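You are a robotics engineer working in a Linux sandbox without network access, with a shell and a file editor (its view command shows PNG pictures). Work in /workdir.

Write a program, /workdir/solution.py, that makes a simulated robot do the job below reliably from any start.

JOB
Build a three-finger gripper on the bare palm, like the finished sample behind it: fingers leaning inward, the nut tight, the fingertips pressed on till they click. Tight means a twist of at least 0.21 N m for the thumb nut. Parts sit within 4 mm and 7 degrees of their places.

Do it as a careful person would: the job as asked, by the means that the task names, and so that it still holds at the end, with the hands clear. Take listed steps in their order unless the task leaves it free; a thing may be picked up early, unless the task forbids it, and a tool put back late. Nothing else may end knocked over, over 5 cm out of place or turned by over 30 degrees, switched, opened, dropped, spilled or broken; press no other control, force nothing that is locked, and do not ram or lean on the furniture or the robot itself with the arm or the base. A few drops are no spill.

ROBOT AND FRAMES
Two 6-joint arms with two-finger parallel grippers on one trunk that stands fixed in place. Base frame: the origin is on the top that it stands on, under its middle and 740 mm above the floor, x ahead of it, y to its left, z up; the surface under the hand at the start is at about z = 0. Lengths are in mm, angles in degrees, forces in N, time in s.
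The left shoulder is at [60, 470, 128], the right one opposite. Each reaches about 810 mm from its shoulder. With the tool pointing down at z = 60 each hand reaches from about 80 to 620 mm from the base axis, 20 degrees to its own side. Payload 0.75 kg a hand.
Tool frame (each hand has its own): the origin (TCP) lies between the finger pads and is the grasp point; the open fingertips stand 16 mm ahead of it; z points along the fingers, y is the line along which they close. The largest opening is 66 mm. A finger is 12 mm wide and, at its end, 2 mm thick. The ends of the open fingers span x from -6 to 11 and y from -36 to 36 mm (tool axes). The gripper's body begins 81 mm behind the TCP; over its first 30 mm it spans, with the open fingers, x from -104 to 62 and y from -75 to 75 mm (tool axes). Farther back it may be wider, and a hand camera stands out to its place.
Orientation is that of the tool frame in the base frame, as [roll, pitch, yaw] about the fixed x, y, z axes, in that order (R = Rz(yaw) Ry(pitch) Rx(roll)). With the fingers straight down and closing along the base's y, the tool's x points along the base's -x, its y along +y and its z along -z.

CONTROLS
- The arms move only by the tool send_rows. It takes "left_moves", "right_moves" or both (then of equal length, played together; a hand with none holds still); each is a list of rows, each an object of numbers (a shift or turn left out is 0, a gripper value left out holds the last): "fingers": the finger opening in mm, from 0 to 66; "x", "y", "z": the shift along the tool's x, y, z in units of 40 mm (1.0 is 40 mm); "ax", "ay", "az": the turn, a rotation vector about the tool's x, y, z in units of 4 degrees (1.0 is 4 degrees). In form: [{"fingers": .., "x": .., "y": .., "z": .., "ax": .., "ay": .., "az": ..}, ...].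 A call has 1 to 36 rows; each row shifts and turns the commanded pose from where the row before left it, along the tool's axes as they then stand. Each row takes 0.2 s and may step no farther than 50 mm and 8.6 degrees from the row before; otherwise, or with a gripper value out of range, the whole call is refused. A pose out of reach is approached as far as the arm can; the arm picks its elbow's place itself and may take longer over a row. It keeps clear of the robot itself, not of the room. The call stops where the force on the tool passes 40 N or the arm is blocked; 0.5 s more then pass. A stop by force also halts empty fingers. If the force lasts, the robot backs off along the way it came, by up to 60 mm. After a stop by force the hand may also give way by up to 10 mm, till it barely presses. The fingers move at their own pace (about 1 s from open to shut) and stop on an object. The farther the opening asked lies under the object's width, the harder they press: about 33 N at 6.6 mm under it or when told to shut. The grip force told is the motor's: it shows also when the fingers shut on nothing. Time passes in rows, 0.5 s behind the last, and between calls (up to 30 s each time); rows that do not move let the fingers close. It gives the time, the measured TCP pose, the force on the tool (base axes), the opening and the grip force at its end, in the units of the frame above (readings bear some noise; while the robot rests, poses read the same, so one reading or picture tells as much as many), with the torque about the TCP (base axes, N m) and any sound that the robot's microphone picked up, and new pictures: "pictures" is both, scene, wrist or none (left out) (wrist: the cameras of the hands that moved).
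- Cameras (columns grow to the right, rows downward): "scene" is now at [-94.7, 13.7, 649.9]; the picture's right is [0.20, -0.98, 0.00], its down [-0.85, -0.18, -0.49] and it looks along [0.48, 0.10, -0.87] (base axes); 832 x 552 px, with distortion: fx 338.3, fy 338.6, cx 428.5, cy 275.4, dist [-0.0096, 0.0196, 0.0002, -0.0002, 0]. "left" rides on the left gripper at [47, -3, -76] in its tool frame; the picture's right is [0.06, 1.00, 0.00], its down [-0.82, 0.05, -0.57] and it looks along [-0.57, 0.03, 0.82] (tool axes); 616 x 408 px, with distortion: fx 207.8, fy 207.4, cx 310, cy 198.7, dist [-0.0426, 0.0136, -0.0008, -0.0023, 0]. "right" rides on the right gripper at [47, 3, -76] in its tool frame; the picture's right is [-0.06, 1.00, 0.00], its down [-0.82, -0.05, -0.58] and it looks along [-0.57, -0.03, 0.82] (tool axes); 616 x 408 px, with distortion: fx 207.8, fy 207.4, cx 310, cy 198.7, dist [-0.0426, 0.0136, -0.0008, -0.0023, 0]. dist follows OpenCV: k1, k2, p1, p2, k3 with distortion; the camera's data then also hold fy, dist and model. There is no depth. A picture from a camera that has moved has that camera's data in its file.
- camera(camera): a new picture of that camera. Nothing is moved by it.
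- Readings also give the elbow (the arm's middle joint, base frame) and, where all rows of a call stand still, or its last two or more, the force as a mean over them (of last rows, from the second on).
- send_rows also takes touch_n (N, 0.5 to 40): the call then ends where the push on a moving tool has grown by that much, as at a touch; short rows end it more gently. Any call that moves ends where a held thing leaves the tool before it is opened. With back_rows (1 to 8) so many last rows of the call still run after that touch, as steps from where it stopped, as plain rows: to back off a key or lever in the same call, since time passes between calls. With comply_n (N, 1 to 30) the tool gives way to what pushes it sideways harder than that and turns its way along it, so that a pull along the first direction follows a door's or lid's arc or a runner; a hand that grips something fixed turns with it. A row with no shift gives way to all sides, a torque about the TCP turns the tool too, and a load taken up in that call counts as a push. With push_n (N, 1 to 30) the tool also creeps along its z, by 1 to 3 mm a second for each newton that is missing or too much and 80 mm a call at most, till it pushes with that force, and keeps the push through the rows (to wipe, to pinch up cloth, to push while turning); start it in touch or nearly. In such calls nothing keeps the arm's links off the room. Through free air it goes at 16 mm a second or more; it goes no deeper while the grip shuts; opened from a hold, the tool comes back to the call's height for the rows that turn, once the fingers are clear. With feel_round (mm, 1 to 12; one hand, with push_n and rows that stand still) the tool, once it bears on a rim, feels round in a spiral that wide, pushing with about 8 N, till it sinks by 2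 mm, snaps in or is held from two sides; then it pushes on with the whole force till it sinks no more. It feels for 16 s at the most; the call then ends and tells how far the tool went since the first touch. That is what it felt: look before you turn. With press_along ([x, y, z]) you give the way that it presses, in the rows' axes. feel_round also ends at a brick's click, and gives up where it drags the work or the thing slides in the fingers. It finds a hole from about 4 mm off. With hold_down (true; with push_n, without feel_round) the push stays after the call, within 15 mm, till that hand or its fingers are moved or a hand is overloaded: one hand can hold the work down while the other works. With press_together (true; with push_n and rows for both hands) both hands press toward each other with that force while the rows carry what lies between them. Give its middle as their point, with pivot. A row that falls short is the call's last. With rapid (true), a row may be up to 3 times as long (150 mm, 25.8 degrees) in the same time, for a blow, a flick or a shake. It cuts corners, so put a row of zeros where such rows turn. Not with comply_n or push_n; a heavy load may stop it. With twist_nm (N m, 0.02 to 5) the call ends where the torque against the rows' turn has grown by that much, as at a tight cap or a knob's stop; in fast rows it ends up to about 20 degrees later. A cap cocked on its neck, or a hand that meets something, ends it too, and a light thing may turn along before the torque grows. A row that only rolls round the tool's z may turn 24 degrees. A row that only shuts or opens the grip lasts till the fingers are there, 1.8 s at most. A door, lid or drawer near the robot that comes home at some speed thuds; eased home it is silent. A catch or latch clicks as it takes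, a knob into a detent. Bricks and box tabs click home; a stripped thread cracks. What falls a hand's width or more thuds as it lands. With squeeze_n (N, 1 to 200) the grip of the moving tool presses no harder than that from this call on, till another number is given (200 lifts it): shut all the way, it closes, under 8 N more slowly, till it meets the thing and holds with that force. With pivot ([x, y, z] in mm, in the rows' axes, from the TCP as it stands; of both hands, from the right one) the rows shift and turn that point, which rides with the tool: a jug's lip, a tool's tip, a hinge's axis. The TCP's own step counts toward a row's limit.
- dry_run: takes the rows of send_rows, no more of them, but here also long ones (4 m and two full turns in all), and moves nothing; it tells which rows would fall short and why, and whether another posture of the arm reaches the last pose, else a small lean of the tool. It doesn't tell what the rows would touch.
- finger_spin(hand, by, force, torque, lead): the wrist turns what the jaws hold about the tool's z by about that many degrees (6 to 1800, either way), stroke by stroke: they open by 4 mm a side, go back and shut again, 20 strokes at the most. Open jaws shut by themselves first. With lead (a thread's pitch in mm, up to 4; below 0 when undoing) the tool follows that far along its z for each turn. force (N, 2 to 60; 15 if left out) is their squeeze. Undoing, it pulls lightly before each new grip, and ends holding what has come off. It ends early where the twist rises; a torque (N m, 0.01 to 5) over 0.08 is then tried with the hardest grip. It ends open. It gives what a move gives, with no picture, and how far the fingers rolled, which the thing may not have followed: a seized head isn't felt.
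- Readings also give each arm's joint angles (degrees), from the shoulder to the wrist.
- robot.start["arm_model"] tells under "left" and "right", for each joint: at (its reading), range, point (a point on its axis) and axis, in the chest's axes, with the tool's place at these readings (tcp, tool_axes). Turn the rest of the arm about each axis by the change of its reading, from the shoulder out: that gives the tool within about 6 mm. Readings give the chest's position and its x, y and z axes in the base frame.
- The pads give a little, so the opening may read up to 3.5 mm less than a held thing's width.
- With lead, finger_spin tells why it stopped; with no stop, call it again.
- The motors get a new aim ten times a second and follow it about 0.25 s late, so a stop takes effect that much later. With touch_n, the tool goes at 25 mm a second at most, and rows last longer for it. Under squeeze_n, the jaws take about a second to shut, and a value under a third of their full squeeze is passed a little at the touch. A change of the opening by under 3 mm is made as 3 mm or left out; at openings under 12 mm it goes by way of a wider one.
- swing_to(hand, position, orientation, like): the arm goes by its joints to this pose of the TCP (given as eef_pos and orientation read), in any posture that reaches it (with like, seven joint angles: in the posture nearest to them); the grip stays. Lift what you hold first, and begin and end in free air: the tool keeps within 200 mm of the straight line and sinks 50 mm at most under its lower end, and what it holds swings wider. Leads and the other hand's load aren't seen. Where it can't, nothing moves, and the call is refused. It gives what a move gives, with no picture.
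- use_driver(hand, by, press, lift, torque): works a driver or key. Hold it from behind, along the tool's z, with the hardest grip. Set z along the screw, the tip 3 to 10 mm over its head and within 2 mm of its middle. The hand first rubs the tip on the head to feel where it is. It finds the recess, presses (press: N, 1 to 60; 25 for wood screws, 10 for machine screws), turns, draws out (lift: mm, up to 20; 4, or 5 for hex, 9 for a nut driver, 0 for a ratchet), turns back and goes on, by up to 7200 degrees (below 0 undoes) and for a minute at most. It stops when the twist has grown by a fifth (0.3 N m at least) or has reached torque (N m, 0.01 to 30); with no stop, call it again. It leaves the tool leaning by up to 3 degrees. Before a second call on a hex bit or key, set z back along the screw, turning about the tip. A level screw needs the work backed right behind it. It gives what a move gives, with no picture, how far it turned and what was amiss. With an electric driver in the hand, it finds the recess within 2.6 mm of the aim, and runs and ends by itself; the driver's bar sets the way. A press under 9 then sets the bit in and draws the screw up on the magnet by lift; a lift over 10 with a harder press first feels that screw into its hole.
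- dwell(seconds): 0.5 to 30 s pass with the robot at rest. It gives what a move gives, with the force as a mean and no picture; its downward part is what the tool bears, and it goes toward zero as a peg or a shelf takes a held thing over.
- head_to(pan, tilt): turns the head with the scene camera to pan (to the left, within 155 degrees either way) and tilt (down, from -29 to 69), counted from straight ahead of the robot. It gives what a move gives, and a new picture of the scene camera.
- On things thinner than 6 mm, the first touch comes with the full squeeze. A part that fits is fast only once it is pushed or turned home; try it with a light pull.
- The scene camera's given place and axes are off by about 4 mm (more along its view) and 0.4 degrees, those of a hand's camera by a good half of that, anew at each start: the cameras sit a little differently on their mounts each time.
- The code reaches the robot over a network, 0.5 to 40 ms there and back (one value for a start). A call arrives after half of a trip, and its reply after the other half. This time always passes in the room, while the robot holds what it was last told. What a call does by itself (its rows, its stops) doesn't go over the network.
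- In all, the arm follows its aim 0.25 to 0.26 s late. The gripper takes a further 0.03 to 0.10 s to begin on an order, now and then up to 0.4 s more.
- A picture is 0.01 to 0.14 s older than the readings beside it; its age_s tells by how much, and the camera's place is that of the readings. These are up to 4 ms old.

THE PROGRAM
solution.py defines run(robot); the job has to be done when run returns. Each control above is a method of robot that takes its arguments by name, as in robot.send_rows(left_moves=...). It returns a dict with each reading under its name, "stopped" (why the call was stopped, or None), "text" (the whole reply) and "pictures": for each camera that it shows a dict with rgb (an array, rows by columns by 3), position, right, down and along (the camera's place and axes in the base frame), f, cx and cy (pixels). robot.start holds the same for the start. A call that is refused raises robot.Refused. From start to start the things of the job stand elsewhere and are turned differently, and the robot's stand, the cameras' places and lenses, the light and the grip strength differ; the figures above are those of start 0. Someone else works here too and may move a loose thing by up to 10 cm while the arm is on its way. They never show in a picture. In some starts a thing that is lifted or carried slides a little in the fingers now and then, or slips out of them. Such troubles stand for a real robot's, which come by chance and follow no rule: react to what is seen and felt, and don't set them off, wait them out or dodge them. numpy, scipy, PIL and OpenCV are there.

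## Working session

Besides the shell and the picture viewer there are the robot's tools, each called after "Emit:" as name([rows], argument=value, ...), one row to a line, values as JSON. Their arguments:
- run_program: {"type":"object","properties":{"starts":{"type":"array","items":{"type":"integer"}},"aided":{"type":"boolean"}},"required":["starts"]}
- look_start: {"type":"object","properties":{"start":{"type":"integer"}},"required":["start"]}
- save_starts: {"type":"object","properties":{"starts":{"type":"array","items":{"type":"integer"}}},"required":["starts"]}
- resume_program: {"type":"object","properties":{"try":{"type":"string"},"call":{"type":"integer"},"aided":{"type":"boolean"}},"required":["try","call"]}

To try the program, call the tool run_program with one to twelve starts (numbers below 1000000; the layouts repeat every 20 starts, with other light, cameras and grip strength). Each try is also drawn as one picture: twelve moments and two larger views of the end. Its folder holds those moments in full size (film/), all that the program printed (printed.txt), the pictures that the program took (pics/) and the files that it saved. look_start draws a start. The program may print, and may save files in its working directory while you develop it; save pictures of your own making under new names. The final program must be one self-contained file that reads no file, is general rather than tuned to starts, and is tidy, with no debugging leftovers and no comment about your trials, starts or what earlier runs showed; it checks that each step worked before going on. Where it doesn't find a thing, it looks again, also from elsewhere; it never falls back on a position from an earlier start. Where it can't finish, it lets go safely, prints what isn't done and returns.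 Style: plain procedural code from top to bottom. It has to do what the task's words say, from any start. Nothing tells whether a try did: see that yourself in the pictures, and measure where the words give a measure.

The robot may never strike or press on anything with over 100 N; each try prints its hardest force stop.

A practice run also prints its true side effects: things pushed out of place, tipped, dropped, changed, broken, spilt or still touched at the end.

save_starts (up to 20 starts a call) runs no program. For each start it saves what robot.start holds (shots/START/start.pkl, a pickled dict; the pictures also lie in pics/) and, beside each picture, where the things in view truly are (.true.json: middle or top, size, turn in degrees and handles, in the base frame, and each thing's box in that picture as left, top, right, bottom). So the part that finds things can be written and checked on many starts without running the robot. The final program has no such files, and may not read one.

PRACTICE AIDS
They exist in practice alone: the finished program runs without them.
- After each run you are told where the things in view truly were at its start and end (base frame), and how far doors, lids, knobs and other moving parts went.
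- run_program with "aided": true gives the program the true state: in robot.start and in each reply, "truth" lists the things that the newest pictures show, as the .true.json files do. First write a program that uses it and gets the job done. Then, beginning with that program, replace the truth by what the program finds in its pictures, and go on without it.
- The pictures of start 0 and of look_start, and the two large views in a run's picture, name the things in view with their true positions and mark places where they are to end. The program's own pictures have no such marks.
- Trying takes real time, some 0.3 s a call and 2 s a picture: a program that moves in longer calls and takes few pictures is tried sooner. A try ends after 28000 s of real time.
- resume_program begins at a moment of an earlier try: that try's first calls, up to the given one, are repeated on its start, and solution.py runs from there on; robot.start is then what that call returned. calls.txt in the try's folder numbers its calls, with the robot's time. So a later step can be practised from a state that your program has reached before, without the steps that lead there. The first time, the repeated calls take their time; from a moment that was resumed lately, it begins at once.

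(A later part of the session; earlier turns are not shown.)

```bash
cd /workdir && cat src/g_look.py src/g_seats.py src/h_grasps.py
```

```text
# ---------------------------------------------------------------- looking

def scene_view(cell, pan=0, tilt=64):
    picture = cell.robot.head_to(pan=pan, tilt=tilt)["pictures"]["scene"]
    hands = [body for arm in cell.arms.values() for body in [(HAND, tool_pose(arm))] + jaws_at(tool_pose(arm), arm.opening)]
    return make_view(picture, cell.scene_error @ camera_pose(picture), hands)


def wrist_view(arm, close=True):
    """A view from the hand's camera. Close by, in the hand's shadow, white looks like any grey."""
    picture = play(arm, [{}], pictures="wrist")["pictures"][arm.side]
    view = make_view(picture, tool_pose(arm) @ arm.mount, jaws_at(tool_pose(arm), arm.opening))
    if close:
        view.colours["white"] = view.colours["grey"]
    return view


def of_kind(cell, kind):
    return [thing for thing in cell.things if thing.kind == kind]


def with_load(cell, thing):
    """The thing and all that it carries."""
    return [thing] + [part for other in cell.things if other.on is thing for part in with_load(cell, other)]


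def mounted(cell, kind):
    return [thing for thing in with_load(cell, cell.palm) if thing.kind == kind]


def loose(cell, kind):
    return without(of_kind(cell, kind), mounted(cell, kind))


def missing(cell, kind):
    return WANTED[kind] - len(of_kind(cell, kind))


def forget(cell, thing):
    cell.things = without(cell.things, with_load(cell, thing))


def shift_all(cell, thing, change):
    for part in with_load(cell, thing):
        part.pose = change @ part.pose


def track(cell, view, thing, doubt, reach, yaws=(0,)):
    """Fits a thing and its load near where they were last seen. The reach is in mm."""
    group = with_load(cell, thing)
    pivot = shift(*middle_of(thing))
    guesses = [moved(bodies_of(group), pivot @ turn("z", yaw) @ inv(pivot)) for yaw in yaws]
    pixels = int(min(64, 2 + span(view, pivot, reach)))
    fit = best_fit(view, guesses, all_but(cell, group), doubt, pixels)
    fit.change = fit.pose @ inv(thing.pose)
    return fit


def tops_for(cell, kind):
    """Where a part of that kind may lie besides the table: only one whose turn has come can have fallen."""
    due = cell.palm and kind in ORDER and not any(open_seats(cell, earlier) for earlier in ORDER[:ORDER.index(kind)])
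    return [thing for thing in cell.things if thing.kind in TOPS and due]


def add_stand(cell, view, pose):
    """Adds the stand with the finished sample on it, fitted anew now that the sample is known to hide its back."""
    guesses = [[(SHAPES["stand"], pose @ turn("z", yaw))] for yaw in range(-15, 16, 5)]
    fit = best_fit(view, guesses, [(SHAPES["sample"], pose)], (8, 8, 0.5, 0.3, 0.3, 2), 10, keep=len(guesses))
    stand = make_thing("stand", fit.pose)
    cell.things += [stand, make_thing("sample", fit.pose, stand)]


def find_missing(cell, view):
    """Adds what shows of the missing things."""
    for kind in WANTED:
        for holder in of_kind(cell, "holder") if kind == "finger" and missing(cell, kind) else ():
            standing = fingers_in(view, holder, without(cell.things, with_load(cell, holder)[1:]))
            new = [finger for finger in standing if times_refuted(cell.refuted[kind], finger.pose, finger.shape) < 2
                   and all(norm((finger.pose - other.pose)[:3, 3]) > 15 for other in of_kind(cell, kind))]
            cell.things += new[:missing(cell, kind)]
        count = missing(cell, kind)
        for fit in search(view, kind, cell.things, count, tops_for(cell, kind), cell.refuted[kind]) if count else ():
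            if kind == "stand":
                add_stand(cell, view, fit.pose)
            else:
                cell.things.append(make_thing(kind, fit.pose, views=[view]))


def survey(cell):
    """Finds from the scene camera what has moved or is not yet known."""
    for arm in cell.arms.values():
        park(cell, arm)
    for pan, tilt in ((0, 64), (35, 60), (-35, 60)):
        view = scene_view(cell, pan, tilt)
        if pan == 0:
            review(cell, view)
        find_missing(cell, view)
        if not any(missing(cell, kind) for kind in WANTED):
            break
    if not of_kind(cell, "palm"):
        raise Trouble("the palm is not in sight")
    cell.palm = of_kind(cell, "palm")[0]


def review(cell, view):
    """Follows the palm, and forgets the loose things that no longer show where they were."""
    for palm in of_kind(cell, "palm"):
        fit = track(cell, view, palm, (80, 80, 0.2, 0.1, 0.1, 12), 120, range(-50, 51, 10))
        if fit.share > 0.4 and (norm((fit.pose - palm.pose)[:2, 3]) > 6 or abs(to_step(fit.change)[5]) > 6):
            shift_all(cell, palm, fit.change)
    for thing in without(cell.things, held_parts(cell)):
        if thing.on is None and thing.kind in WANTED and thing.kind not in ("palm", "stand"):
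            fit = track(cell, view, thing, (5, 5, 0.5, 0.3, 0.3, 3), 12)
            if fit.cover < 0.75 * FILL[thing.kind] or fit.share < 0.35 or not on_table(thing):
                forget(cell, thing)


def look_around(cell):
    """Looks with the hands' cameras for parts that are hidden from the scene camera."""
    for arm in cell.arms.values():
        for x, share in ((300, 0.2), (420, 0.45), (140, 0.4), (300, 0.8)):
            if not arm.held and any(missing(cell, kind) for kind in ORDER):
                spot = np.array([x, share * arm.shoulder[1], 270])
                travel(cell, arm, shift(*spot) @ turn("z", heading(spot - arm.shoulder)) @ turn("y", -15) @ DOWN)
                find_missing(cell, wrist_view(arm, close=False))
        park(cell, arm)


# ---------------------------------------------------------------- calibration

def calibrate_mount(arm, view):
    """How the camera sits on the hand, from where the jaws show; and the share of their edges that agrees."""
    nominal = view.pose @ inv(arm.mount) @ arm.nominal_mount
    jaws = [(Record(**{**vars(jaw), "planes": []}), pose) for jaw, pose in view.hand]
    bare = Record(**{**vars(view), "hand": [], "pose": nominal, "back": inv(nominal)})
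    fits = [fit_edges(bare, jaws, [], nominal, (2, 2, 2, 0.25, 0.25, 0.25), np.r_[start, 0, 0, 0], (7, 5, 3, 2, 1.5, 1.5))
            for start in itertools.product((0, -3, 3), (0, -3, 3), (-2, 2))]
    fit = max(fits, key=lambda fit: fit.share)
    return to_step(inv(nominal) @ inv(fit.change) @ nominal), fit.share


def viewpoint(cell, arm, spot, outward, sideways, roll, unseen=()):
    """A pose from which the hand's camera sees the spot and its surroundings, leaning and rolled about as asked, or None."""
    cloud = cloud_of([*all_but(cell, []), *unseen])
    for lean in range(outward, 61, 8):
        for distance in (105, 140, 180, 220):
            pose = (shift(*spot) @ turn("z", heading(spot - arm.shoulder)) @ turn("y", -lean) @ turn("x", sideways)
                    @ turn("z", roll) @ DOWN @ shift(-25, 0, -distance))
            if room_in_joints(arm, pose) > 12 and clearance(arm, joints(arm, pose), 66, cloud) > 35:
                return pose
    return None


def solve_biases(cell, sights, seen_from_scene):
    """Sets the joints' offsets and the palm's pose that agree best with all its sights. Returns the worst misfit."""
    def misfits(values):
        palm = seen_from_scene @ shift(*values[12:14]) @ turn("z", values[14])
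        biases = dict(zip(cell.arms, (values[:6], values[6:12])))
        each = [to_step(inv(palm) @ links(arm, q + biases[arm.side])[2] @ arm.mount @ seen) for arm, q, seen in sights]
        return np.r_[(np.array(each) / [0.7, 0.7, 0.7, 0.25, 0.25, 0.25]).ravel(), values[:12] / 2.5, values[12:] / [7, 7, 3]]

    solution = least_squares(misfits, np.zeros(15))
    for arm, bias in zip(cell.arms.values(), (solution.x[:6], solution.x[6:12])):
        arm.bias = bias
    cell.palm.pose = seen_from_scene @ shift(*solution.x[12:14]) @ turn("z", solution.x[14])
    return abs(solution.fun[:-15]).max()


def calibrate(cell):
    """The joints' readings are some degrees off. Each hand looks at the palm from several sides to learn by how much."""
    seen_from_scene, sights = levelled(cell.palm.pose), []
    for arm in cell.arms.values():
        mounts = []
        set_jaws(arm, 66)
        for outward, sideways, roll in ((10, 0, 0), (-10, 0, -90), (40, 20, 0), (40, -20, 30), (0, 0, 110)):
            goal = viewpoint(cell, arm, place(cell.palm.pose, PALM_TOP * UP), outward, sideways, roll)
            if goal is None:
                continue
            travel(cell, arm, goal)
            view = wrist_view(arm)
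            mounts.append(calibrate_mount(arm, view))
            best = max(share for _, share in mounts)
            arm.mount = arm.nominal_mount @ from_step(np.median([step for step, share in mounts if share > best - 0.08], axis=0))
            fit = track(cell, view, cell.palm, (20, 20, 20, 4, 4, 6), 50, range(-8, 9, 4))
            if fit.share < 0.55:
                raise Trouble("the palm is not where it was seen")
            sights.append((arm, arm.q, view.back @ fit.pose))
            if solve_biases(cell, sights, seen_from_scene) > 7:
                raise Trouble("the sights of the palm disagree")
        park(cell, arm)
    error = shift(*(cell.palm.pose - seen_from_scene)[:3, 3])
    cell.scene_error = error @ cell.scene_error
    for thing in cell.things:
        if thing.kind not in ("palm", "mast", "base"):
            thing.pose = error @ thing.pose
    cell.calibrated = True


# ---------------------------------------------------------------- seats

def make_seats(cell, kind, places):
    """Those of the places that are free. Each is a host, a pose in it, and the height at which a part enters."""
    seats = [Record(kind=kind, host=host, offset=offset, entry=entry) for host, offset, entry in places]
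    parts = [part for part in of_kind(cell, kind) if part.on]
    return [seat for seat in seats if all(norm((part.pose - seat_pose(seat))[:3, 3]) > 15 for part in parts)]


def seat_pose(seat):
    return seat.host.pose @ seat.offset


def open_seats(cell, kind):
    """The free seats of the gripper for that kind of part."""
    places = {"knuckle": [(cell.palm, turn("z", yaw) @ shift(48.5, 0, PALM_TOP - 12), 12) for yaw in (0, 120, 240)],
              "plate": [(cell.palm, shift(z=PALM_TOP), STUD_TOP - PALM_TOP)],
              "nut": [(cell.palm, shift(z=PALM_TOP + 22), STUD_TOP - PALM_TOP - 22)],
              "finger": [(knuckle, shift(z=20), 18) for knuckle in mounted(cell, "knuckle")],
              "tip": [(finger, shift(PEG_X, 0, 89), 9) for finger in mounted(cell, "finger")]}
    return make_seats(cell, kind, places[kind])


def open_slots(cell):
    return make_seats(cell, "finger", [(holder, slot @ turn("z", way), 18)
                                       for holder in of_kind(cell, "holder") for slot in SLOTS for way in (0, 180)])


# ---------------------------------------------------------------- choosing grasps

# Where the jaws can take each part: a frame in the part whose y is the closing line, the part's width there,
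# how far the jaws' ends may reach past that line (best first), and how much worse that place is than the best.
GRIPS = {
    "knuckle": [(shift(z=28), 24.0, (8.5, 6), 0), (shift(z=28) @ turn("z", 90), 24.2, (8.5, 6), 0)],
    "finger": [(shift(-6, 0, 56), 18.0, (8.5, 5), 0),
               (shift(-5, 0, 50) @ turn("y", -10.3) @ turn("z", 90), 20.0, (8.5, 5), 1),
               (shift(z=23) @ turn("z", 90), 24.4, (5,), 6)],
    "plate": [(shift(z=15.5), 23.8, (6.5,), 0), (shift(z=2.7), 58.0, (6,), 6)],
    "nut": [(shift(z=10.5), 29.6, (7,), 0), (shift(z=8.5), 29.6, (3,), 3)],
    "tip": [(shift(z=14), 22.0, (8.5, 6), 0)],
}
STAND_OFF = 55


def grasps_of(kind):
    """The ways to hold a part: each with the tool's pose in the part's frame."""
    shape, grasps = SHAPES[kind], []
    for frame, width, depths, cost in GRIPS[kind]:
        for depth, pitch, flip in itertools.product(depths, range(-165 if shape.period else 0, 181, 15), (0, 180)):
            pose = frame @ turn("y", pitch) @ DOWN @ turn("z", flip) @ shift(-3.3, 0, depth - 16.5)
            if gap([(HAND, pose)] + jaws_at(pose, width + 8), shape.skin) > 1:
                grasps.append(Record(number=len(grasps), pose=pose, width=width, pitch=pitch, cost=cost + (depths[0] - depth) / 2))
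    return grasps


GRASPS = {kind: grasps_of(kind) for kind in GRIPS}


def strain(arm, grasp, pose, rise):
    """How awkward it is for the arm to hold a part at that pose and to lift it; infinite where it can't."""
    tool = pose @ grasp.pose
    if tool[2, 2] > -0.45 or abs(tool[2, 1]) > 0.3:
        return np.inf
    room = min(room_in_joints(arm, each) for each in (tool, shift(z=rise) @ tool, tool @ shift(z=-STAND_OFF)))
    if room < 6:
        return np.inf
    q, steps = joints(arm, tool), [to_step(inv(failed) @ tool) for failed in arm.failed]
    failures = sum(norm(step[:3]) < 20 and norm(step[3:]) < 25 for step in steps)
    cost = (angle_between(tool[:3, 2], -UP) / 28) ** 2 + (max(0, 32 - room) / 14) ** 2 + abs(q[3]) / 90 + abs(q[5]) / 150
    return cost + 4 * failures if failures < 2 else np.inf


def elbow_room(arm, grasp, pose, rise, cloud):
    tool = pose @ grasp.pose
    stops = (tool, tool @ shift(z=-25), tool @ shift(z=-STAND_OFF), shift(z=rise) @ tool)
    return min(clearance(arm, joints(arm, each), grasp.width + 14, cloud) for each in stops)


def best_hold(arm, grasp, poses, rise, cloud):
    """Of several poses of a part, the best for this grasp, and its cost."""
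    best = Record(cost=np.inf, pose=None)
    for cost, pose in sorted(((strain(arm, grasp, pose, rise), pose) for pose in poses), key=lambda pair: pair[0]):
        if cost >= best.cost:
            break
        room = elbow_room(arm, grasp, pose, rise, cloud)
        cost += max(0, 8 - room) / 4
        if room > 1.5 and cost < best.cost:
            best = Record(cost=cost, pose=pose)
    return best


def holds(cell, thing, poses, rise, among=None):
    """For each arm and grasp that can hold the thing in one of these poses: the best such pose and its cost."""
    found, cloud = {}, cloud_of(all_but(cell, [thing]))
    cloud = cloud[norm(cloud - poses[0][:3, 3], axis=1) < 330]
    for side, number in sorted(among or itertools.product(cell.arms, range(len(GRASPS[thing.kind])))):
        hold = best_hold(cell.arms[side], GRASPS[thing.kind][number], poses, rise, cloud)
        if hold.pose is not None:
            found[side, number] = hold
    return found


def best_carry(thing, starts, ends, seat=None, extra=0.0):
    """The cheapest arm and grasp that serve at both ends."""
    grasps = GRASPS[thing.kind]
    return cheapest(Record(thing=thing, side=side, grasp=grasps[number], seat=seat, start=start.pose, end=ends[side, number].pose,
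                           cost=start.cost + 1.5 * ends[side, number].cost + grasps[number].cost + extra)
                    for (side, number), start in starts.items() if (side, number) in ends)


def free_spots(cell, thing):
    """Places on the table between the arms with room round them, best first."""
    cloud = cloud_of(all_but(cell, [thing]))[:, :2]
    spots = []
    for x, y in itertools.product(range(120, 421, 20), range(-200, 201, 20)):
        room = norm(cloud - [x, y], axis=1).min() - thing.shape.radius
        far = max(norm(arm.shoulder[:2] - [x, y]) for arm in cell.arms.values())
        if room > 25:
            spots.append((far - 4 * min(room, 60), np.array([x, y])))
    chosen = []
    for _, spot in sorted(spots, key=lambda pair: pair[0]):
        if all(norm(spot - other) > 70 for other in chosen):
            chosen.append(spot)
    return chosen[:4]


def cheapest(carries):
    return min(carries, key=lambda carry: carry.cost, default=Record(cost=np.inf))


def starts_of(cell, thing):
    """The holds in which the thing can be taken, or the one in which it is held."""
    for side, arm in cell.arms.items():
        if arm.held is thing:
            return {(side, arm.grasp.number): Record(cost=0.0, pose=thing.pose)}
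    return holds(cell, thing, alike(thing.kind, thing.pose), 35)


def ends_at(cell, thing, seat):
    return holds(cell, thing, alike(seat.kind, seat_pose(seat)), seat.entry + 25)


def plan(cell, things, seats):
    """The best next carry: one of the things to one of the seats, else to a place where it can be taken better.

    Such a place is a free spot of the table or, for a finger that lies, a slot of the holder.
    """
    starts = [(thing, starts_of(cell, thing)) for thing in things]
    ends = [(seat, ends_at(cell, things[0], seat)) for seat in seats]
    best = cheapest(best_carry(thing, start, end, seat) for thing, start in starts for seat, end in ends)
    if best.cost > 9 and things[0].kind == "finger":
        slots = [(seat, ends_at(cell, things[0], seat)) for seat in open_slots(cell) if things[0].on is None]
        best = cheapest([best, *moves_between_seats(cell, starts, ends),
                         *(best_carry(thing, start, end, seat, 8) for thing, start in starts for seat, end in slots)])
        ends += [(seat, {key: Record(cost=hold.cost + 5, pose=hold.pose) for key, hold in end.items()}) for seat, end in slots]
    for thing, start in starts:
        if best.cost > 8.5 and start:
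            best = detour(cell, thing, start, [end for _, end in ends], best)
    if best.cost == np.inf:
        best = cheapest(carry for thing, start in starts for carry in tumbles(cell, thing, start, thing.pose[2, 2] + 0.4))
    return best


def moves_between_seats(cell, starts, ends):
    """A finger can move on from a seat that is easier to fill."""
    for finger in () if held_parts(cell) else mounted(cell, "finger"):
        here = starts_of(cell, finger)
        refill = cheapest(best_carry(thing, start, here) for thing, start in starts).cost
        yield from (best_carry(finger, here, end, seat, refill + 3) for seat, end in ends)


def detour(cell, thing, start, ends, best):
    """A carry to a place on the table from which the thing can go on, if that beats the best so far."""
    useful = set().union(*ends)
    for spot, rest in itertools.product(free_spots(cell, thing), thing.shape.rests[thing.kind == "finger":]):
        for yaw in range(0, 360, 45) if thing.shape.period or abs(rest[2, 2]) < 0.99 else [0]:
            poses = alike(thing.kind, shift(*spot) @ turn("z", yaw) @ rest)
            there = holds(cell, thing, poses, 35, start)
            if useful and best_carry(thing, start, there).cost + 3 < best.cost:
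                between = holds(cell, thing, poses, 35, useful)
                onward = cheapest(best_carry(thing, between, end) for end in ends).cost
                best = cheapest([best, best_carry(thing, start, there, None, onward + 3)])
            if best.cost < 8.5:
                return best
    return best


def tumbles(cell, thing, start, upright):
    """Carries that end just over the table, steady or not, with the thing's z pointing up by at least that much."""
    cloud, spots = cloud_of(all_but(cell, [thing])), free_spots(cell, thing)[:2]
    for (side, number), lean in itertools.product(start, range(-60, 61, 15)):
        grasp, tool = GRASPS[thing.kind][number], turn("y", lean) @ DOWN
        pose = tool @ inv(grasp.pose)
        foot = lowest([(thing.shape, pose)])
        lift = max(-foot, 6 - lowest([(HAND, tool), *jaws_at(tool, grasp.width)]))
        if pose[2, 2] >= upright and lift + foot < 40:
            poses = [shift(*spot, lift) @ turn("z", yaw) @ pose for spot in spots for yaw in range(0, 360, 45)]
            end = best_hold(cell.arms[side], grasp, poses, 35, cloud)
            yield best_carry(thing, start, {(side, number): end}, None, 40 * (1 - pose[2, 2]) + (lift + foot) / 3)
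```

```bash
cd /workdir && cat src/i_handle.py src/j_mount.py
```

```text
# ---------------------------------------------------------------- taking and putting down

PADS = np.array([3.3, 0.0, 8.0])
JAW_END = np.array([3.3, 0.0, 16.5])
# How far and toward which side the hand may lean when it pushes a part along.
LEANS = [(0, 0), *itertools.product((22, 44), range(0, 360, 45))]
# How the hand may lean outward and sideways, and roll, for a look at a part.
VIEWPOINTS = [(20, 0, 0), (-5, 0, 0), (45, 0, 0), (20, 25, 0), (20, -25, 0), (10, 20, 80), (10, -20, -80)]


def shows(thing, fit):
    return fit.share + 0.4 * min(1, fit.cover / FILL[thing.kind]) > 0.78


def refute(cell, thing):
    cell.refuted[thing.kind].append(middle_of(thing))
    forget(cell, thing)
    raise Trouble(f"the {thing.kind} is not where it was seen")


def fit_hosted(cell, view, thing):
    """Fits a part that stands in the holder or in a seat, after its host."""
    if thing.on.kind != "holder":
        return track(cell, view, thing, (4, 4, 3, 3, 3, 4), 10)
    fit = track(cell, view, thing.on, (12, 12, 3, 1, 1, 4), 22, range(-8, 9, 4))
    if shows(thing.on, fit):
        shift_all(cell, thing.on, fit.change)
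    return track(cell, view, thing, (2, 2, 1, 2, 2, 3), 3)


def first_look(cell, arm, thing):
    """Finds a part from near by. One that may have fallen is tried in all the ways and places that it can lie."""
    view, fallen = wrist_view(arm), has_fallen(thing)
    both = Record(**{**vars(view), "earlier": thing.views[-3:] if fallen else []})
    if thing.on:
        fit = fit_hosted(cell, view, thing)
    else:
        yaws = (-20, -10, 0, 10, 20) if fallen or thing.shape.period else (0,)
        free = fallen and (thing.examined or not on_table(thing))
        fit = track(cell, both, thing, (6, 6, 5, 4, 4, 8) if free else (12, 12, 0.2, 0.7, 0.7, 8), 25, yaws)
        if thing.kind in LOOK_ALIKES:
            fit = fit_alike(both, thing.kind, fit.pose, all_but(cell, [thing]), free)
    if fallen or fit.share < (0.45 if thing.on else 0.6):
        for other in search(both, thing.kind, without(cell.things, [thing]), 1, tops_for(cell, thing.kind)):
            better = other.share + other.support > fit.share + fit.support + 0.05 * (not fallen) or not shows(thing, fit)
            if better and other.share > 0.55 and norm((other.pose - thing.pose)[:2, 3]) < 150:
                fit, thing.on = other, None
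    if not shows(thing, fit):
        refute(cell, thing)
    thing.pose, thing.examined = fit.pose, True
    thing.views.append(view)


def approach(cell, carry):
    """Brings the open hand before the part and looks at it. Says whether the planned grasp still serves."""
    arm, thing, grasp = cell.arms[carry.side], carry.thing, carry.grasp
    thing.pose = carry.start
    set_jaws(arm, grasp.width + 20)
    travel(cell, arm, thing.pose @ grasp.pose @ shift(z=-STAND_OFF))
    first_look(cell, arm, thing)
    thing.pose = min(alike(thing.kind, thing.pose), key=lambda pose: norm(to_step(inv(carry.start) @ pose)[3:]))
    change = to_step(inv(carry.start) @ thing.pose)
    return (norm(change[:3]) < 30 and norm(change[3:]) < 30 and room_in_joints(arm, thing.pose @ grasp.pose) > 3
            and elbow_room(arm, grasp, thing.pose, 35, cloud_of(all_but(cell, [thing]))) > 0)


def pick(cell, carry):
    arm, thing, grasp = cell.arms[carry.side], carry.thing, carry.grasp
    arm.failed.append(thing.pose @ grasp.pose)
    thing.views.clear()
    move_straight(arm, thing.pose @ grasp.pose @ shift(z=-26))
    fit = track(cell, wrist_view(arm), thing, (2, 2, 2, 1.5, 1.5, 2) if has_fallen(thing) else (2, 2, 0.3, 0.7, 0.7, 2), 5)
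    if not shows(thing, fit):
        refute(cell, thing)
    thing.pose = fit.pose
    move_straight(arm, thing.pose @ grasp.pose @ shift(z=-11))
    nudge(arm, thing.pose @ grasp.pose @ shift(z=-5), PADS)
    nudge(arm, thing.pose @ grasp.pose, PADS)
    settle(arm, thing.pose @ grasp.pose, PADS, along=2.5, tries=2)
    if norm(miss_of(arm, thing.pose @ grasp.pose, PADS)[:3]) > 8:
        raise Trouble(f"the {arm.side} hand does not get to the {thing.kind}")
    tool = tool_pose(arm)
    set_jaws(arm, 0)
    if not grasp.width - 6 < arm.opening < grasp.width + 3:
        opening = arm.opening
        set_jaws(arm, grasp.width + 20)
        move_straight(arm, tool @ shift(z=-STAND_OFF))
        raise Trouble(f"the jaws shut to {opening:.0f} mm on the {thing.kind}")
    arm.held, arm.grasp, arm.grip, arm.mishaps = thing, grasp, squared(inv(tool) @ thing.pose, grasp), 0
    thing.on = None
    arm.failed.pop()
    move_straight(arm, shift(z=35) @ tool, 6)
    see_grip(arm, wrist_view(arm))


def squared(grip, grasp):
    """The pose of a part in the hand once the jaws have centred it and turned it square to them."""
    slip = to_step(grip @ grasp.pose)
    return from_step(slip * [1, 0, 1, 0, 1, 0]) @ inv(grasp.pose)


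def see_grip(arm, view):
    """Corrects where the held part is in the hand, and hides it from further use of the picture."""
    thing, tool = arm.held, tool_pose(arm)
    pads, ray = tool @ shift(*PADS), arm.mount[:3, 2] * [1, 0, 1]
    fit = best_fit(view, [[(thing.shape, tool @ arm.grip)]], [], (1, 0.5, 1, 0.7, 2, 0.7), 3, tool)
    if fit.share < 0.7:
        guesses = [[(thing.shape, pads @ shift(*depth * ray) @ turn("y", pitch) @ inv(pads) @ tool @ arm.grip)]
                   for pitch in range(-24, 25, 6) for depth in (0, -8, 8)]
        slipped = best_fit(view, guesses, [], (4, 0.5, 4, 0.7, 5, 0.7), 24, tool, keep=7)
        fit = slipped if slipped.share > fit.share + 0.07 else fit
    if fit.share < 0.35:
        raise Trouble(f"the {thing.kind} does not show in the hand")
    arm.grip, thing.pose = inv(tool) @ fit.pose, fit.pose
    view.hand.append((thing.shape, thing.pose))


def let_go(arm):
    """Opens the jaws a little and draws them straight back."""
    thing = arm.held
    thing.pose = tool_pose(arm) @ arm.grip
    set_jaws(arm, arm.grasp.width + 14)
    arm.held = None
    move_straight(arm, tool_pose(arm) @ shift(z=-35), 8)
    return thing


def put_down(cell, arm, pose):
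    travel(cell, arm, shift(z=25) @ pose @ inv(arm.grip))
    with contextlib.suppress(Trouble):
        see_grip(arm, wrist_view(arm))
    middle = place(arm.grip, arm.held.shape.middle)
    settle(arm, shift(z=6) @ pose @ inv(arm.grip), middle, across=3, along=2, tries=3)
    settle(arm, shift(z=-1) @ pose @ inv(arm.grip), middle, across=3, along=1.8, tries=2)
    thing = let_go(arm)
    thing.pose, thing.examined = at_rest(thing.kind, shift(*(thing.pose - pose)[:2, 3]) @ pose), False


def lay_down(cell, arm):
    """Puts what the hand holds on a free spot of the table."""
    carry = cheapest(tumbles(cell, arm.held, starts_of(cell, arm.held), -1))
    if carry.cost == np.inf:
        raise Trouble(f"there is no place for the {arm.held.kind}")
    put_down(cell, arm, carry.end)


def examine(cell, thing):
    """Looks at a part from where the least of it is hidden and, if it isn't round, its profile shows."""
    points, others = place(thing.pose, thing.shape.skin), all_but(cell, [thing])

    def merit(arm, goal):
        eye = (goal @ arm.mount)[:3, 3]
        ray = middle_of(thing) - eye
        covered = np.mean(np.any([hidden(points, eye, *body, -2) for body in others], axis=0))
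        return 0.6 * bool(thing.shape.period) * abs(ray @ thing.pose[:3, 1]) / norm(ray) - covered - norm(ray) / 600

    ways = [(arm, viewpoint(cell, arm, middle_of(thing), outward, sideways, roll))
            for arm in cell.arms.values() for outward, sideways, roll in VIEWPOINTS]
    ways = [(arm, goal) for arm, goal in ways if goal is not None]
    if not ways:
        forget(cell, thing)
        raise Trouble(f"the {thing.kind} is out of reach")
    arm, goal = max(ways, key=lambda way: merit(*way))
    clear_for(cell, arm)
    set_jaws(arm, 66)
    travel(cell, arm, goal)
    first_look(cell, arm, thing)


def shoves(cell, thing):
    """The ways to push a part along with shut jaws, each as the tool's poses, with its cost."""
    cloud = cloud_of(all_but(cell, [thing]))
    cloud = cloud[norm(cloud - middle_of(thing), axis=1) < 330]
    own, middle = place(thing.pose, thing.shape.skin), middle_of(thing)
    for way in range(0, 360, 30):
        ahead = turn("z", way)[:3, 0]
        rooms = [gap(moved(bodies_of([thing]), shift(*length * ahead + 4 * UP)), cloud) for length in (0, 15, 30, 45, 60)]
        if min(rooms[1:]) < min(rooms[0], 3) - 2:
            continue
        start = middle - ahead * (((middle - own) @ ahead).max() + 14)
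        start[2] = max(own[:, 2].min() + 8, middle[2] - 3)
        end = (middle + 60 * ahead)[:2]
        merit = (norm(cloud[:, :2] - end, axis=1) - cloud[:, 2] / 4).min(initial=60) - max(0, norm(end - [280, 0]) - 200) / 4
        for arm, (lean, side), roll in itertools.product(cell.arms.values(), LEANS, range(0, 360, 90)):
            tool = shift(*start) @ turn("z", side) @ turn("y", lean) @ turn("z", way - side + roll) @ DOWN @ shift(*-JAW_END)
            poses = [tool @ shift(z=-45)] + [shift(*length * ahead) @ tool for length in (0, 25, 50, 70)]
            if min(room_in_joints(arm, pose) for pose in poses) > 12:
                yield Record(arm=arm, poses=poses, cost=lean / 5 - merit, cloud=cloud)


def shove(cell, thing):
    """Pushes a part that no grasp can take toward free room."""
    for way in sorted(shoves(cell, thing), key=lambda way: way.cost):
        arm, own = way.arm, place(thing.pose, thing.shape.skin)
        if (all(clearance(arm, joints(arm, pose), 0, way.cloud) > 3 for pose in way.poses)
                and all(clearance(arm, joints(arm, pose), 0, own) > 2 for pose in way.poses[:2])):
            clear_for(cell, arm)
            set_jaws(arm, 0)
            travel(cell, arm, way.poses[0])
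            forget(cell, thing)
            settle(arm, way.poses[1], JAW_END, across=3, tries=2)
            move_straight(arm, way.poses[-1], 8)
            move_straight(arm, way.poses[-1] @ shift(z=-45), 8)
            raise Trouble(f"the {thing.kind} had to be pushed clear")
    raise Trouble(f"no grasp brings the {thing.kind} to its place")


# ---------------------------------------------------------------- mounting

def see_host(cell, view, host):
    """Corrects the pose of what stands on the table under the host, and of the host on it."""
    root = host
    while root.on:
        root = root.on
    fit = track(cell, view, root, (3, 3, 2, 1, 1, 2), 5)
    for reach, yaws in ((8, range(-9, 10, 3)), (40, range(-32, 33, 4))):
        if fit.share < 0.65:
            fit = max(fit, track(cell, view, root, (reach, reach, 2, 1, 1, 3), reach, yaws), key=lambda fit: fit.share)
    if fit.share < 0.45:
        raise Trouble(f"the {root.kind} is not where it was seen")
    shift_all(cell, root, fit.change)
    fit = fit_edges(view, bodies_of([host]), all_but(cell, [host]), shift(*middle_of(host)), (0.7, 0.7, 0.5, 0.4, 0.4, 1))
    if fit.share > 0.5:
        shift_all(cell, host, fit.change)


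def over_seat(carry, height):
    """The tool's pose that holds the part in line with its seat, that high over it."""
    return shift(*carry.aside, height) @ seat_pose(carry.seat) @ carry.spin @ inv(carry.arm.grip)


def offset_from_seat(carry):
    return (tool_pose(carry.arm) @ carry.arm.grip - seat_pose(carry.seat))[:3, 3]


def see_both(cell, carry):
    view = wrist_view(carry.arm)
    see_grip(carry.arm, view)
    see_host(cell, view, carry.seat.host)


def lower(carry, height):
    nudge(carry.arm, over_seat(carry, height), carry.arm.grip[:3, 3])
    return offset_from_seat(carry)[2]


def line_up(cell, carry, aside):
    """Brings the held part down to just over its seat in steady steps, which the joints follow best."""
    arm, entry = carry.arm, carry.seat.entry
    carry.aside = aside
    if offset_from_seat(carry)[2] < entry + 20:
        move_straight(arm, shift(z=entry + 26 - offset_from_seat(carry)[2]) @ tool_pose(arm), 8)
    see_both(cell, carry)
    move_straight(arm, over_seat(carry, entry + 26))
    move_straight(arm, over_seat(carry, entry + 17))
    for _ in range(3):
        if offset_from_seat(carry)[2] > entry + 10:
            lower(carry, max(entry + 7, offset_from_seat(carry)[2] - 6))
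    see_both(cell, carry)
    lower(carry, entry + 3)
    if norm(offset_from_seat(carry)[:2] - aside) > 0.8:
        lower(carry, min(offset_from_seat(carry)[2], entry + 3) - 1)


def enter(cell, carry, depth):
    """Lowers the held part that far into or onto its seat.

    On the rim it is shifted under a light push; if that fails, it is lifted and lined up anew, at last a little aside.
    The height at which it met the rim tells how far the camera misjudges its distance.
    """
    arm, entry, misjudged = carry.arm, carry.seat.entry, np.zeros(2)
    for aside in ((0, 0), (0, 0), (0, 0), (1, 0), (-0.5, 0.9), (-0.5, -0.9)):
        line_up(cell, carry, misjudged + aside)
        free, touches = min(arm.force[2], 3), 0
        for _ in range(8):
            push = arm.force[2] - free
            touches += push > 4
            if push > 14 or touches > 3:
                break
            if lower(carry, offset_from_seat(carry)[2] - np.clip(4.5 - 0.7 * push, -1, 4.5)) < entry - depth:
                return
        ray = tool_pose(arm)[:3, :3] @ (arm.grip[:3, 3] - arm.mount[:3, 3])
        misjudged = 0.7 * np.clip(offset_from_seat(carry)[2] - entry, -3, 3) * ray[:2] / min(ray[2], -0.6 * norm(ray))
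    raise Trouble(f"the {carry.seat.kind} does not go in")


def sink(carry):
    """Lowers a part that has entered till it bears on its seat."""
    for _ in range(10):
        height = lower(carry, max(offset_from_seat(carry)[2] - 6, -4))
        if height < 0 or carry.arm.force[2] > (6 if height < 2 else 14):
            break


def press_on(cell, carry):
    """Pushes the held tip onto its peg till it clicks. Only while it has missed the peg may it be lifted again."""
    arm = carry.arm
    for aside in ((0, 0), (0, 0), (1.5, 0), (-0.8, 1.3), (-0.8, -1.3)):
        line_up(cell, carry, np.array(aside))
        arm.clicked = False
        for _ in range(16):
            height = lower(carry, offset_from_seat(carry)[2] - 4)
            if arm.clicked or height < -6 or arm.force[2] > (18 if height > 7 else 30):
                break
        carry.thing.fast = arm.clicked
        if not arm.clicked and height < 7:
            see_both(cell, carry)
        if arm.clicked or height < 7 and norm(offset_from_seat(carry)[:2]) < 3.5 and arm.held.pose[2, 2] > 0.98:
            return
    raise Trouble("the tip does not go onto its peg")


def fit_seat(cell, view, thing, seat):
    """Looks for the part in its seat, else at any height over it; says whether it shows there and whether it sits in it."""
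    for heights in ([0], range(0, int(seat.entry) + 1, 3)):
        guesses = [[(thing.shape, seat_pose(seat) @ shift(z=height))] for height in heights]
        fit = best_fit(view, guesses, all_but(cell, [thing]), (0.5, 0.5, 1.5, 1, 1, 2), 3, keep=4)
        fit.off = to_step(inv(seat_pose(seat)) @ fit.pose)
        inside = silhouette(view, [(thing.shape, fit.pose)]) > silhouette(view, view.hand, 1)
        fit.cover = view.colours[thing.shape.colour][inside].sum() / (inside.sum() + 30)
        fit.shows = fit.share > 0.42 and fit.cover > 0.25 and norm(fit.off[:2]) < 4
        fit.sits = fit.shows and (thing.kind in ("nut", "tip") or fit.off[2] < 4.5 and norm(fit.off[3:5]) < 5)
        if fit.sits and fit.share > 0.68:
            break
    return fit


def take_as_seated(thing, seat, fit):
    thing.pose, thing.on = seat_pose(seat) @ from_step(fit.off * [0.5, 0.5, 0, 0, 0, 0.5]), seat.host


def check_seated(cell, arm, thing, seat):
    """Makes sure from a picture that the part sits in its seat; only then does it count as mounted."""
    view = wrist_view(arm)
    see_host(cell, view, seat.host)
    fit = fit_seat(cell, view, thing, seat)
    if not fit.sits:
        forget(cell, thing)
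        raise Trouble(f"the {thing.kind} does not sit in its seat")
    take_as_seated(thing, seat, fit)


def mount(cell, carry):
    arm, seat = cell.arms[carry.side], carry.seat
    carry.arm, carry.spin, carry.aside = arm, inv(seat_pose(seat)) @ carry.end, np.zeros(2)
    travel(cell, arm, over_seat(carry, seat.entry + 26))
    if seat.kind == "tip":
        press_on(cell, carry)
    elif seat.kind == "nut":
        enter(cell, carry, 4)
    else:
        enter(cell, carry, 5)
        sink(carry)
    check_seated(cell, arm, let_go(arm), seat)


def press_home(cell, tip):
    """Pushes with shut jaws on a tip that sits on its peg but has not clicked."""
    here = starts_of(cell, tip)
    carry = best_carry(tip, here, here)
    if carry.cost == np.inf:
        raise Trouble("no hand reaches the tip")
    arm = cell.arms[carry.side]

    def over_tip(height):
        goal = carry.start @ carry.grasp.pose
        return shift(*place(tip.pose, (0, 0, 27 + height)) - place(goal, JAW_END)) @ goal

    clear_for(cell, arm)
    set_jaws(arm, 30)
    travel(cell, arm, over_tip(40))
    see_host(cell, wrist_view(arm), tip.on)
    set_jaws(arm, 0)
    move_straight(arm, over_tip(26))
    move_straight(arm, over_tip(16))
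    arm.clicked = False
    for _ in range(16):
        height = (tool_pose(arm) - over_tip(0))[2, 3]
        tip.fast = arm.clicked or arm.force[2] > 28
        if tip.fast or height < -8:
            break
        nudge(arm, over_tip(height - 4), JAW_END)
    move_straight(arm, over_tip(40), 8)
    if not tip.fast:
        forget(cell, tip)
        raise Trouble("the tip is not on its peg")


# ---------------------------------------------------------------- the nut

PITCH = 1.25
SWEEP = 140
TIGHT = 0.21
# The wrist's own friction adds about this much to a reading of its twist.
WRIST_DRAG = 0.04
# The TCP's height over the nut's foot at which only the jaws' flat ends hold it. Deeper in, it works its way out.
NUT_REACH = 21.5
# Told to shoulder and elbow, this bears down on the nut with some newtons, which keeps the palm from turning along.
BEAR_DOWN = np.array([0, 1.5, 0.65, 0, 0, 0])


def over_stud(cell, arm, height):
    """The tool's pose, pointing down, with its last joint at zero, that high over the nut's seat."""
    spot = place(cell.palm.pose, (0, 0, PALM_TOP + 22 + height))
    return shift(*spot) @ turn("z", heading(spot - arm.shoulder)) @ DOWN


def see_nut(cell, arm, nut):
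    """How high over its seat the nut is on the stud."""
    view, seat = wrist_view(arm), shift(z=PALM_TOP + 22)
    see_host(cell, view, cell.palm)
    guesses = [[(nut.shape, cell.palm.pose @ seat @ shift(z=height))] for height in range(0, 16, 3)]
    fit = best_fit(view, guesses, all_but(cell, [nut]), (0.3, 0.3, 2, 0.5, 0.5, 1), 2)
    if fit.share < 0.4 or fit.cover < 0.5:
        forget(cell, nut)
        raise Trouble("the nut is not on the stud")
    height = (fit.pose - cell.palm.pose @ seat)[2, 3]
    nut.pose = cell.palm.pose @ seat @ shift(z=height)
    return height


def centre_on_nut(cell, arm, height):
    """Sets the open jaws round the nut, with the wrist's last axis on the stud's and no joint about to slip."""
    for over in (25, 14):
        move_straight(arm, over_stud(cell, arm, height + NUT_REACH + over))
    for over in (7, 1):
        nudge(arm, over_stud(cell, arm, height + NUT_REACH + over), np.zeros(3))
    settle(arm, over_stud(cell, arm, height + NUT_REACH), across=1.0, along=2.5, tries=2)
    shift_command(arm, -arm.slack)


def centred(cell, arm, height):
    miss = miss_of(arm, over_stud(cell, arm, height + NUT_REACH), np.zeros(3))
    return norm(miss[:2]) < 3 and abs(miss[2]) < 4.5


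def is_tight(twists):
    """Judged by the three highest twists felt, with some to spare unless many tries have got no more."""
    snug = sorted(twist for twist in twists if twist > 0.1)
    return len(snug) > 2 and np.mean(snug[-3:]) > TIGHT + (0.05 if len(snug) < 20 else 0.01)


def stroke(cell, arm, height, twists):
    """Turns the nut on by one sweep of the wrist, in short steps near the plate, and notes the twists felt."""
    roll(arm, -SWEEP - arm.q[5])
    set_jaws(arm, 0)
    if not 24 < arm.opening < 32:
        raise Trouble(f"the jaws shut to {arm.opening:.0f} mm on the nut")
    shift_command(arm, BEAR_DOWN)
    for _ in range(30):
        if is_tight(twists) or arm.q[5] > SWEEP - 10 or not centred(cell, arm, height):
            break
        snug = twists[-1] > 0.07 or max(twists) > 0.15
        roll(arm, 4 if snug else min(20 if height < 3 else 70, SWEEP - arm.q[5]))
        twists.append(arm.twist - WRIST_DRAG)
    shift_command(arm, -BEAR_DOWN)
    set_jaws(arm, 42)


def tighten(cell, nut):
    """Runs the nut down its thread and tightens it."""
    arm = min(cell.arms.values(), key=lambda arm: norm(arm.shoulder - nut.pose[:3, 3]))
    clear_for(cell, arm)
    set_jaws(arm, 42)
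    travel(cell, arm, over_stud(cell, arm, 56))
    height, twists = see_nut(cell, arm, nut), [0.0]
    for _ in range(14):
        centre_on_nut(cell, arm, height)
        for _ in range(3):
            if not is_tight(twists) and centred(cell, arm, height):
                stroke(cell, arm, height, twists)
                height = max(0, height - PITCH * SWEEP / 180)
        roll(arm, -arm.q[5])
        move_straight(arm, over_stud(cell, arm, 56), 8)
        height = see_nut(cell, arm, nut)
        twists = twists if height < 3 else [0.0]
        nut.fast = is_tight(twists)
        if nut.fast:
            return
    raise Trouble("the nut does not get tight")
```

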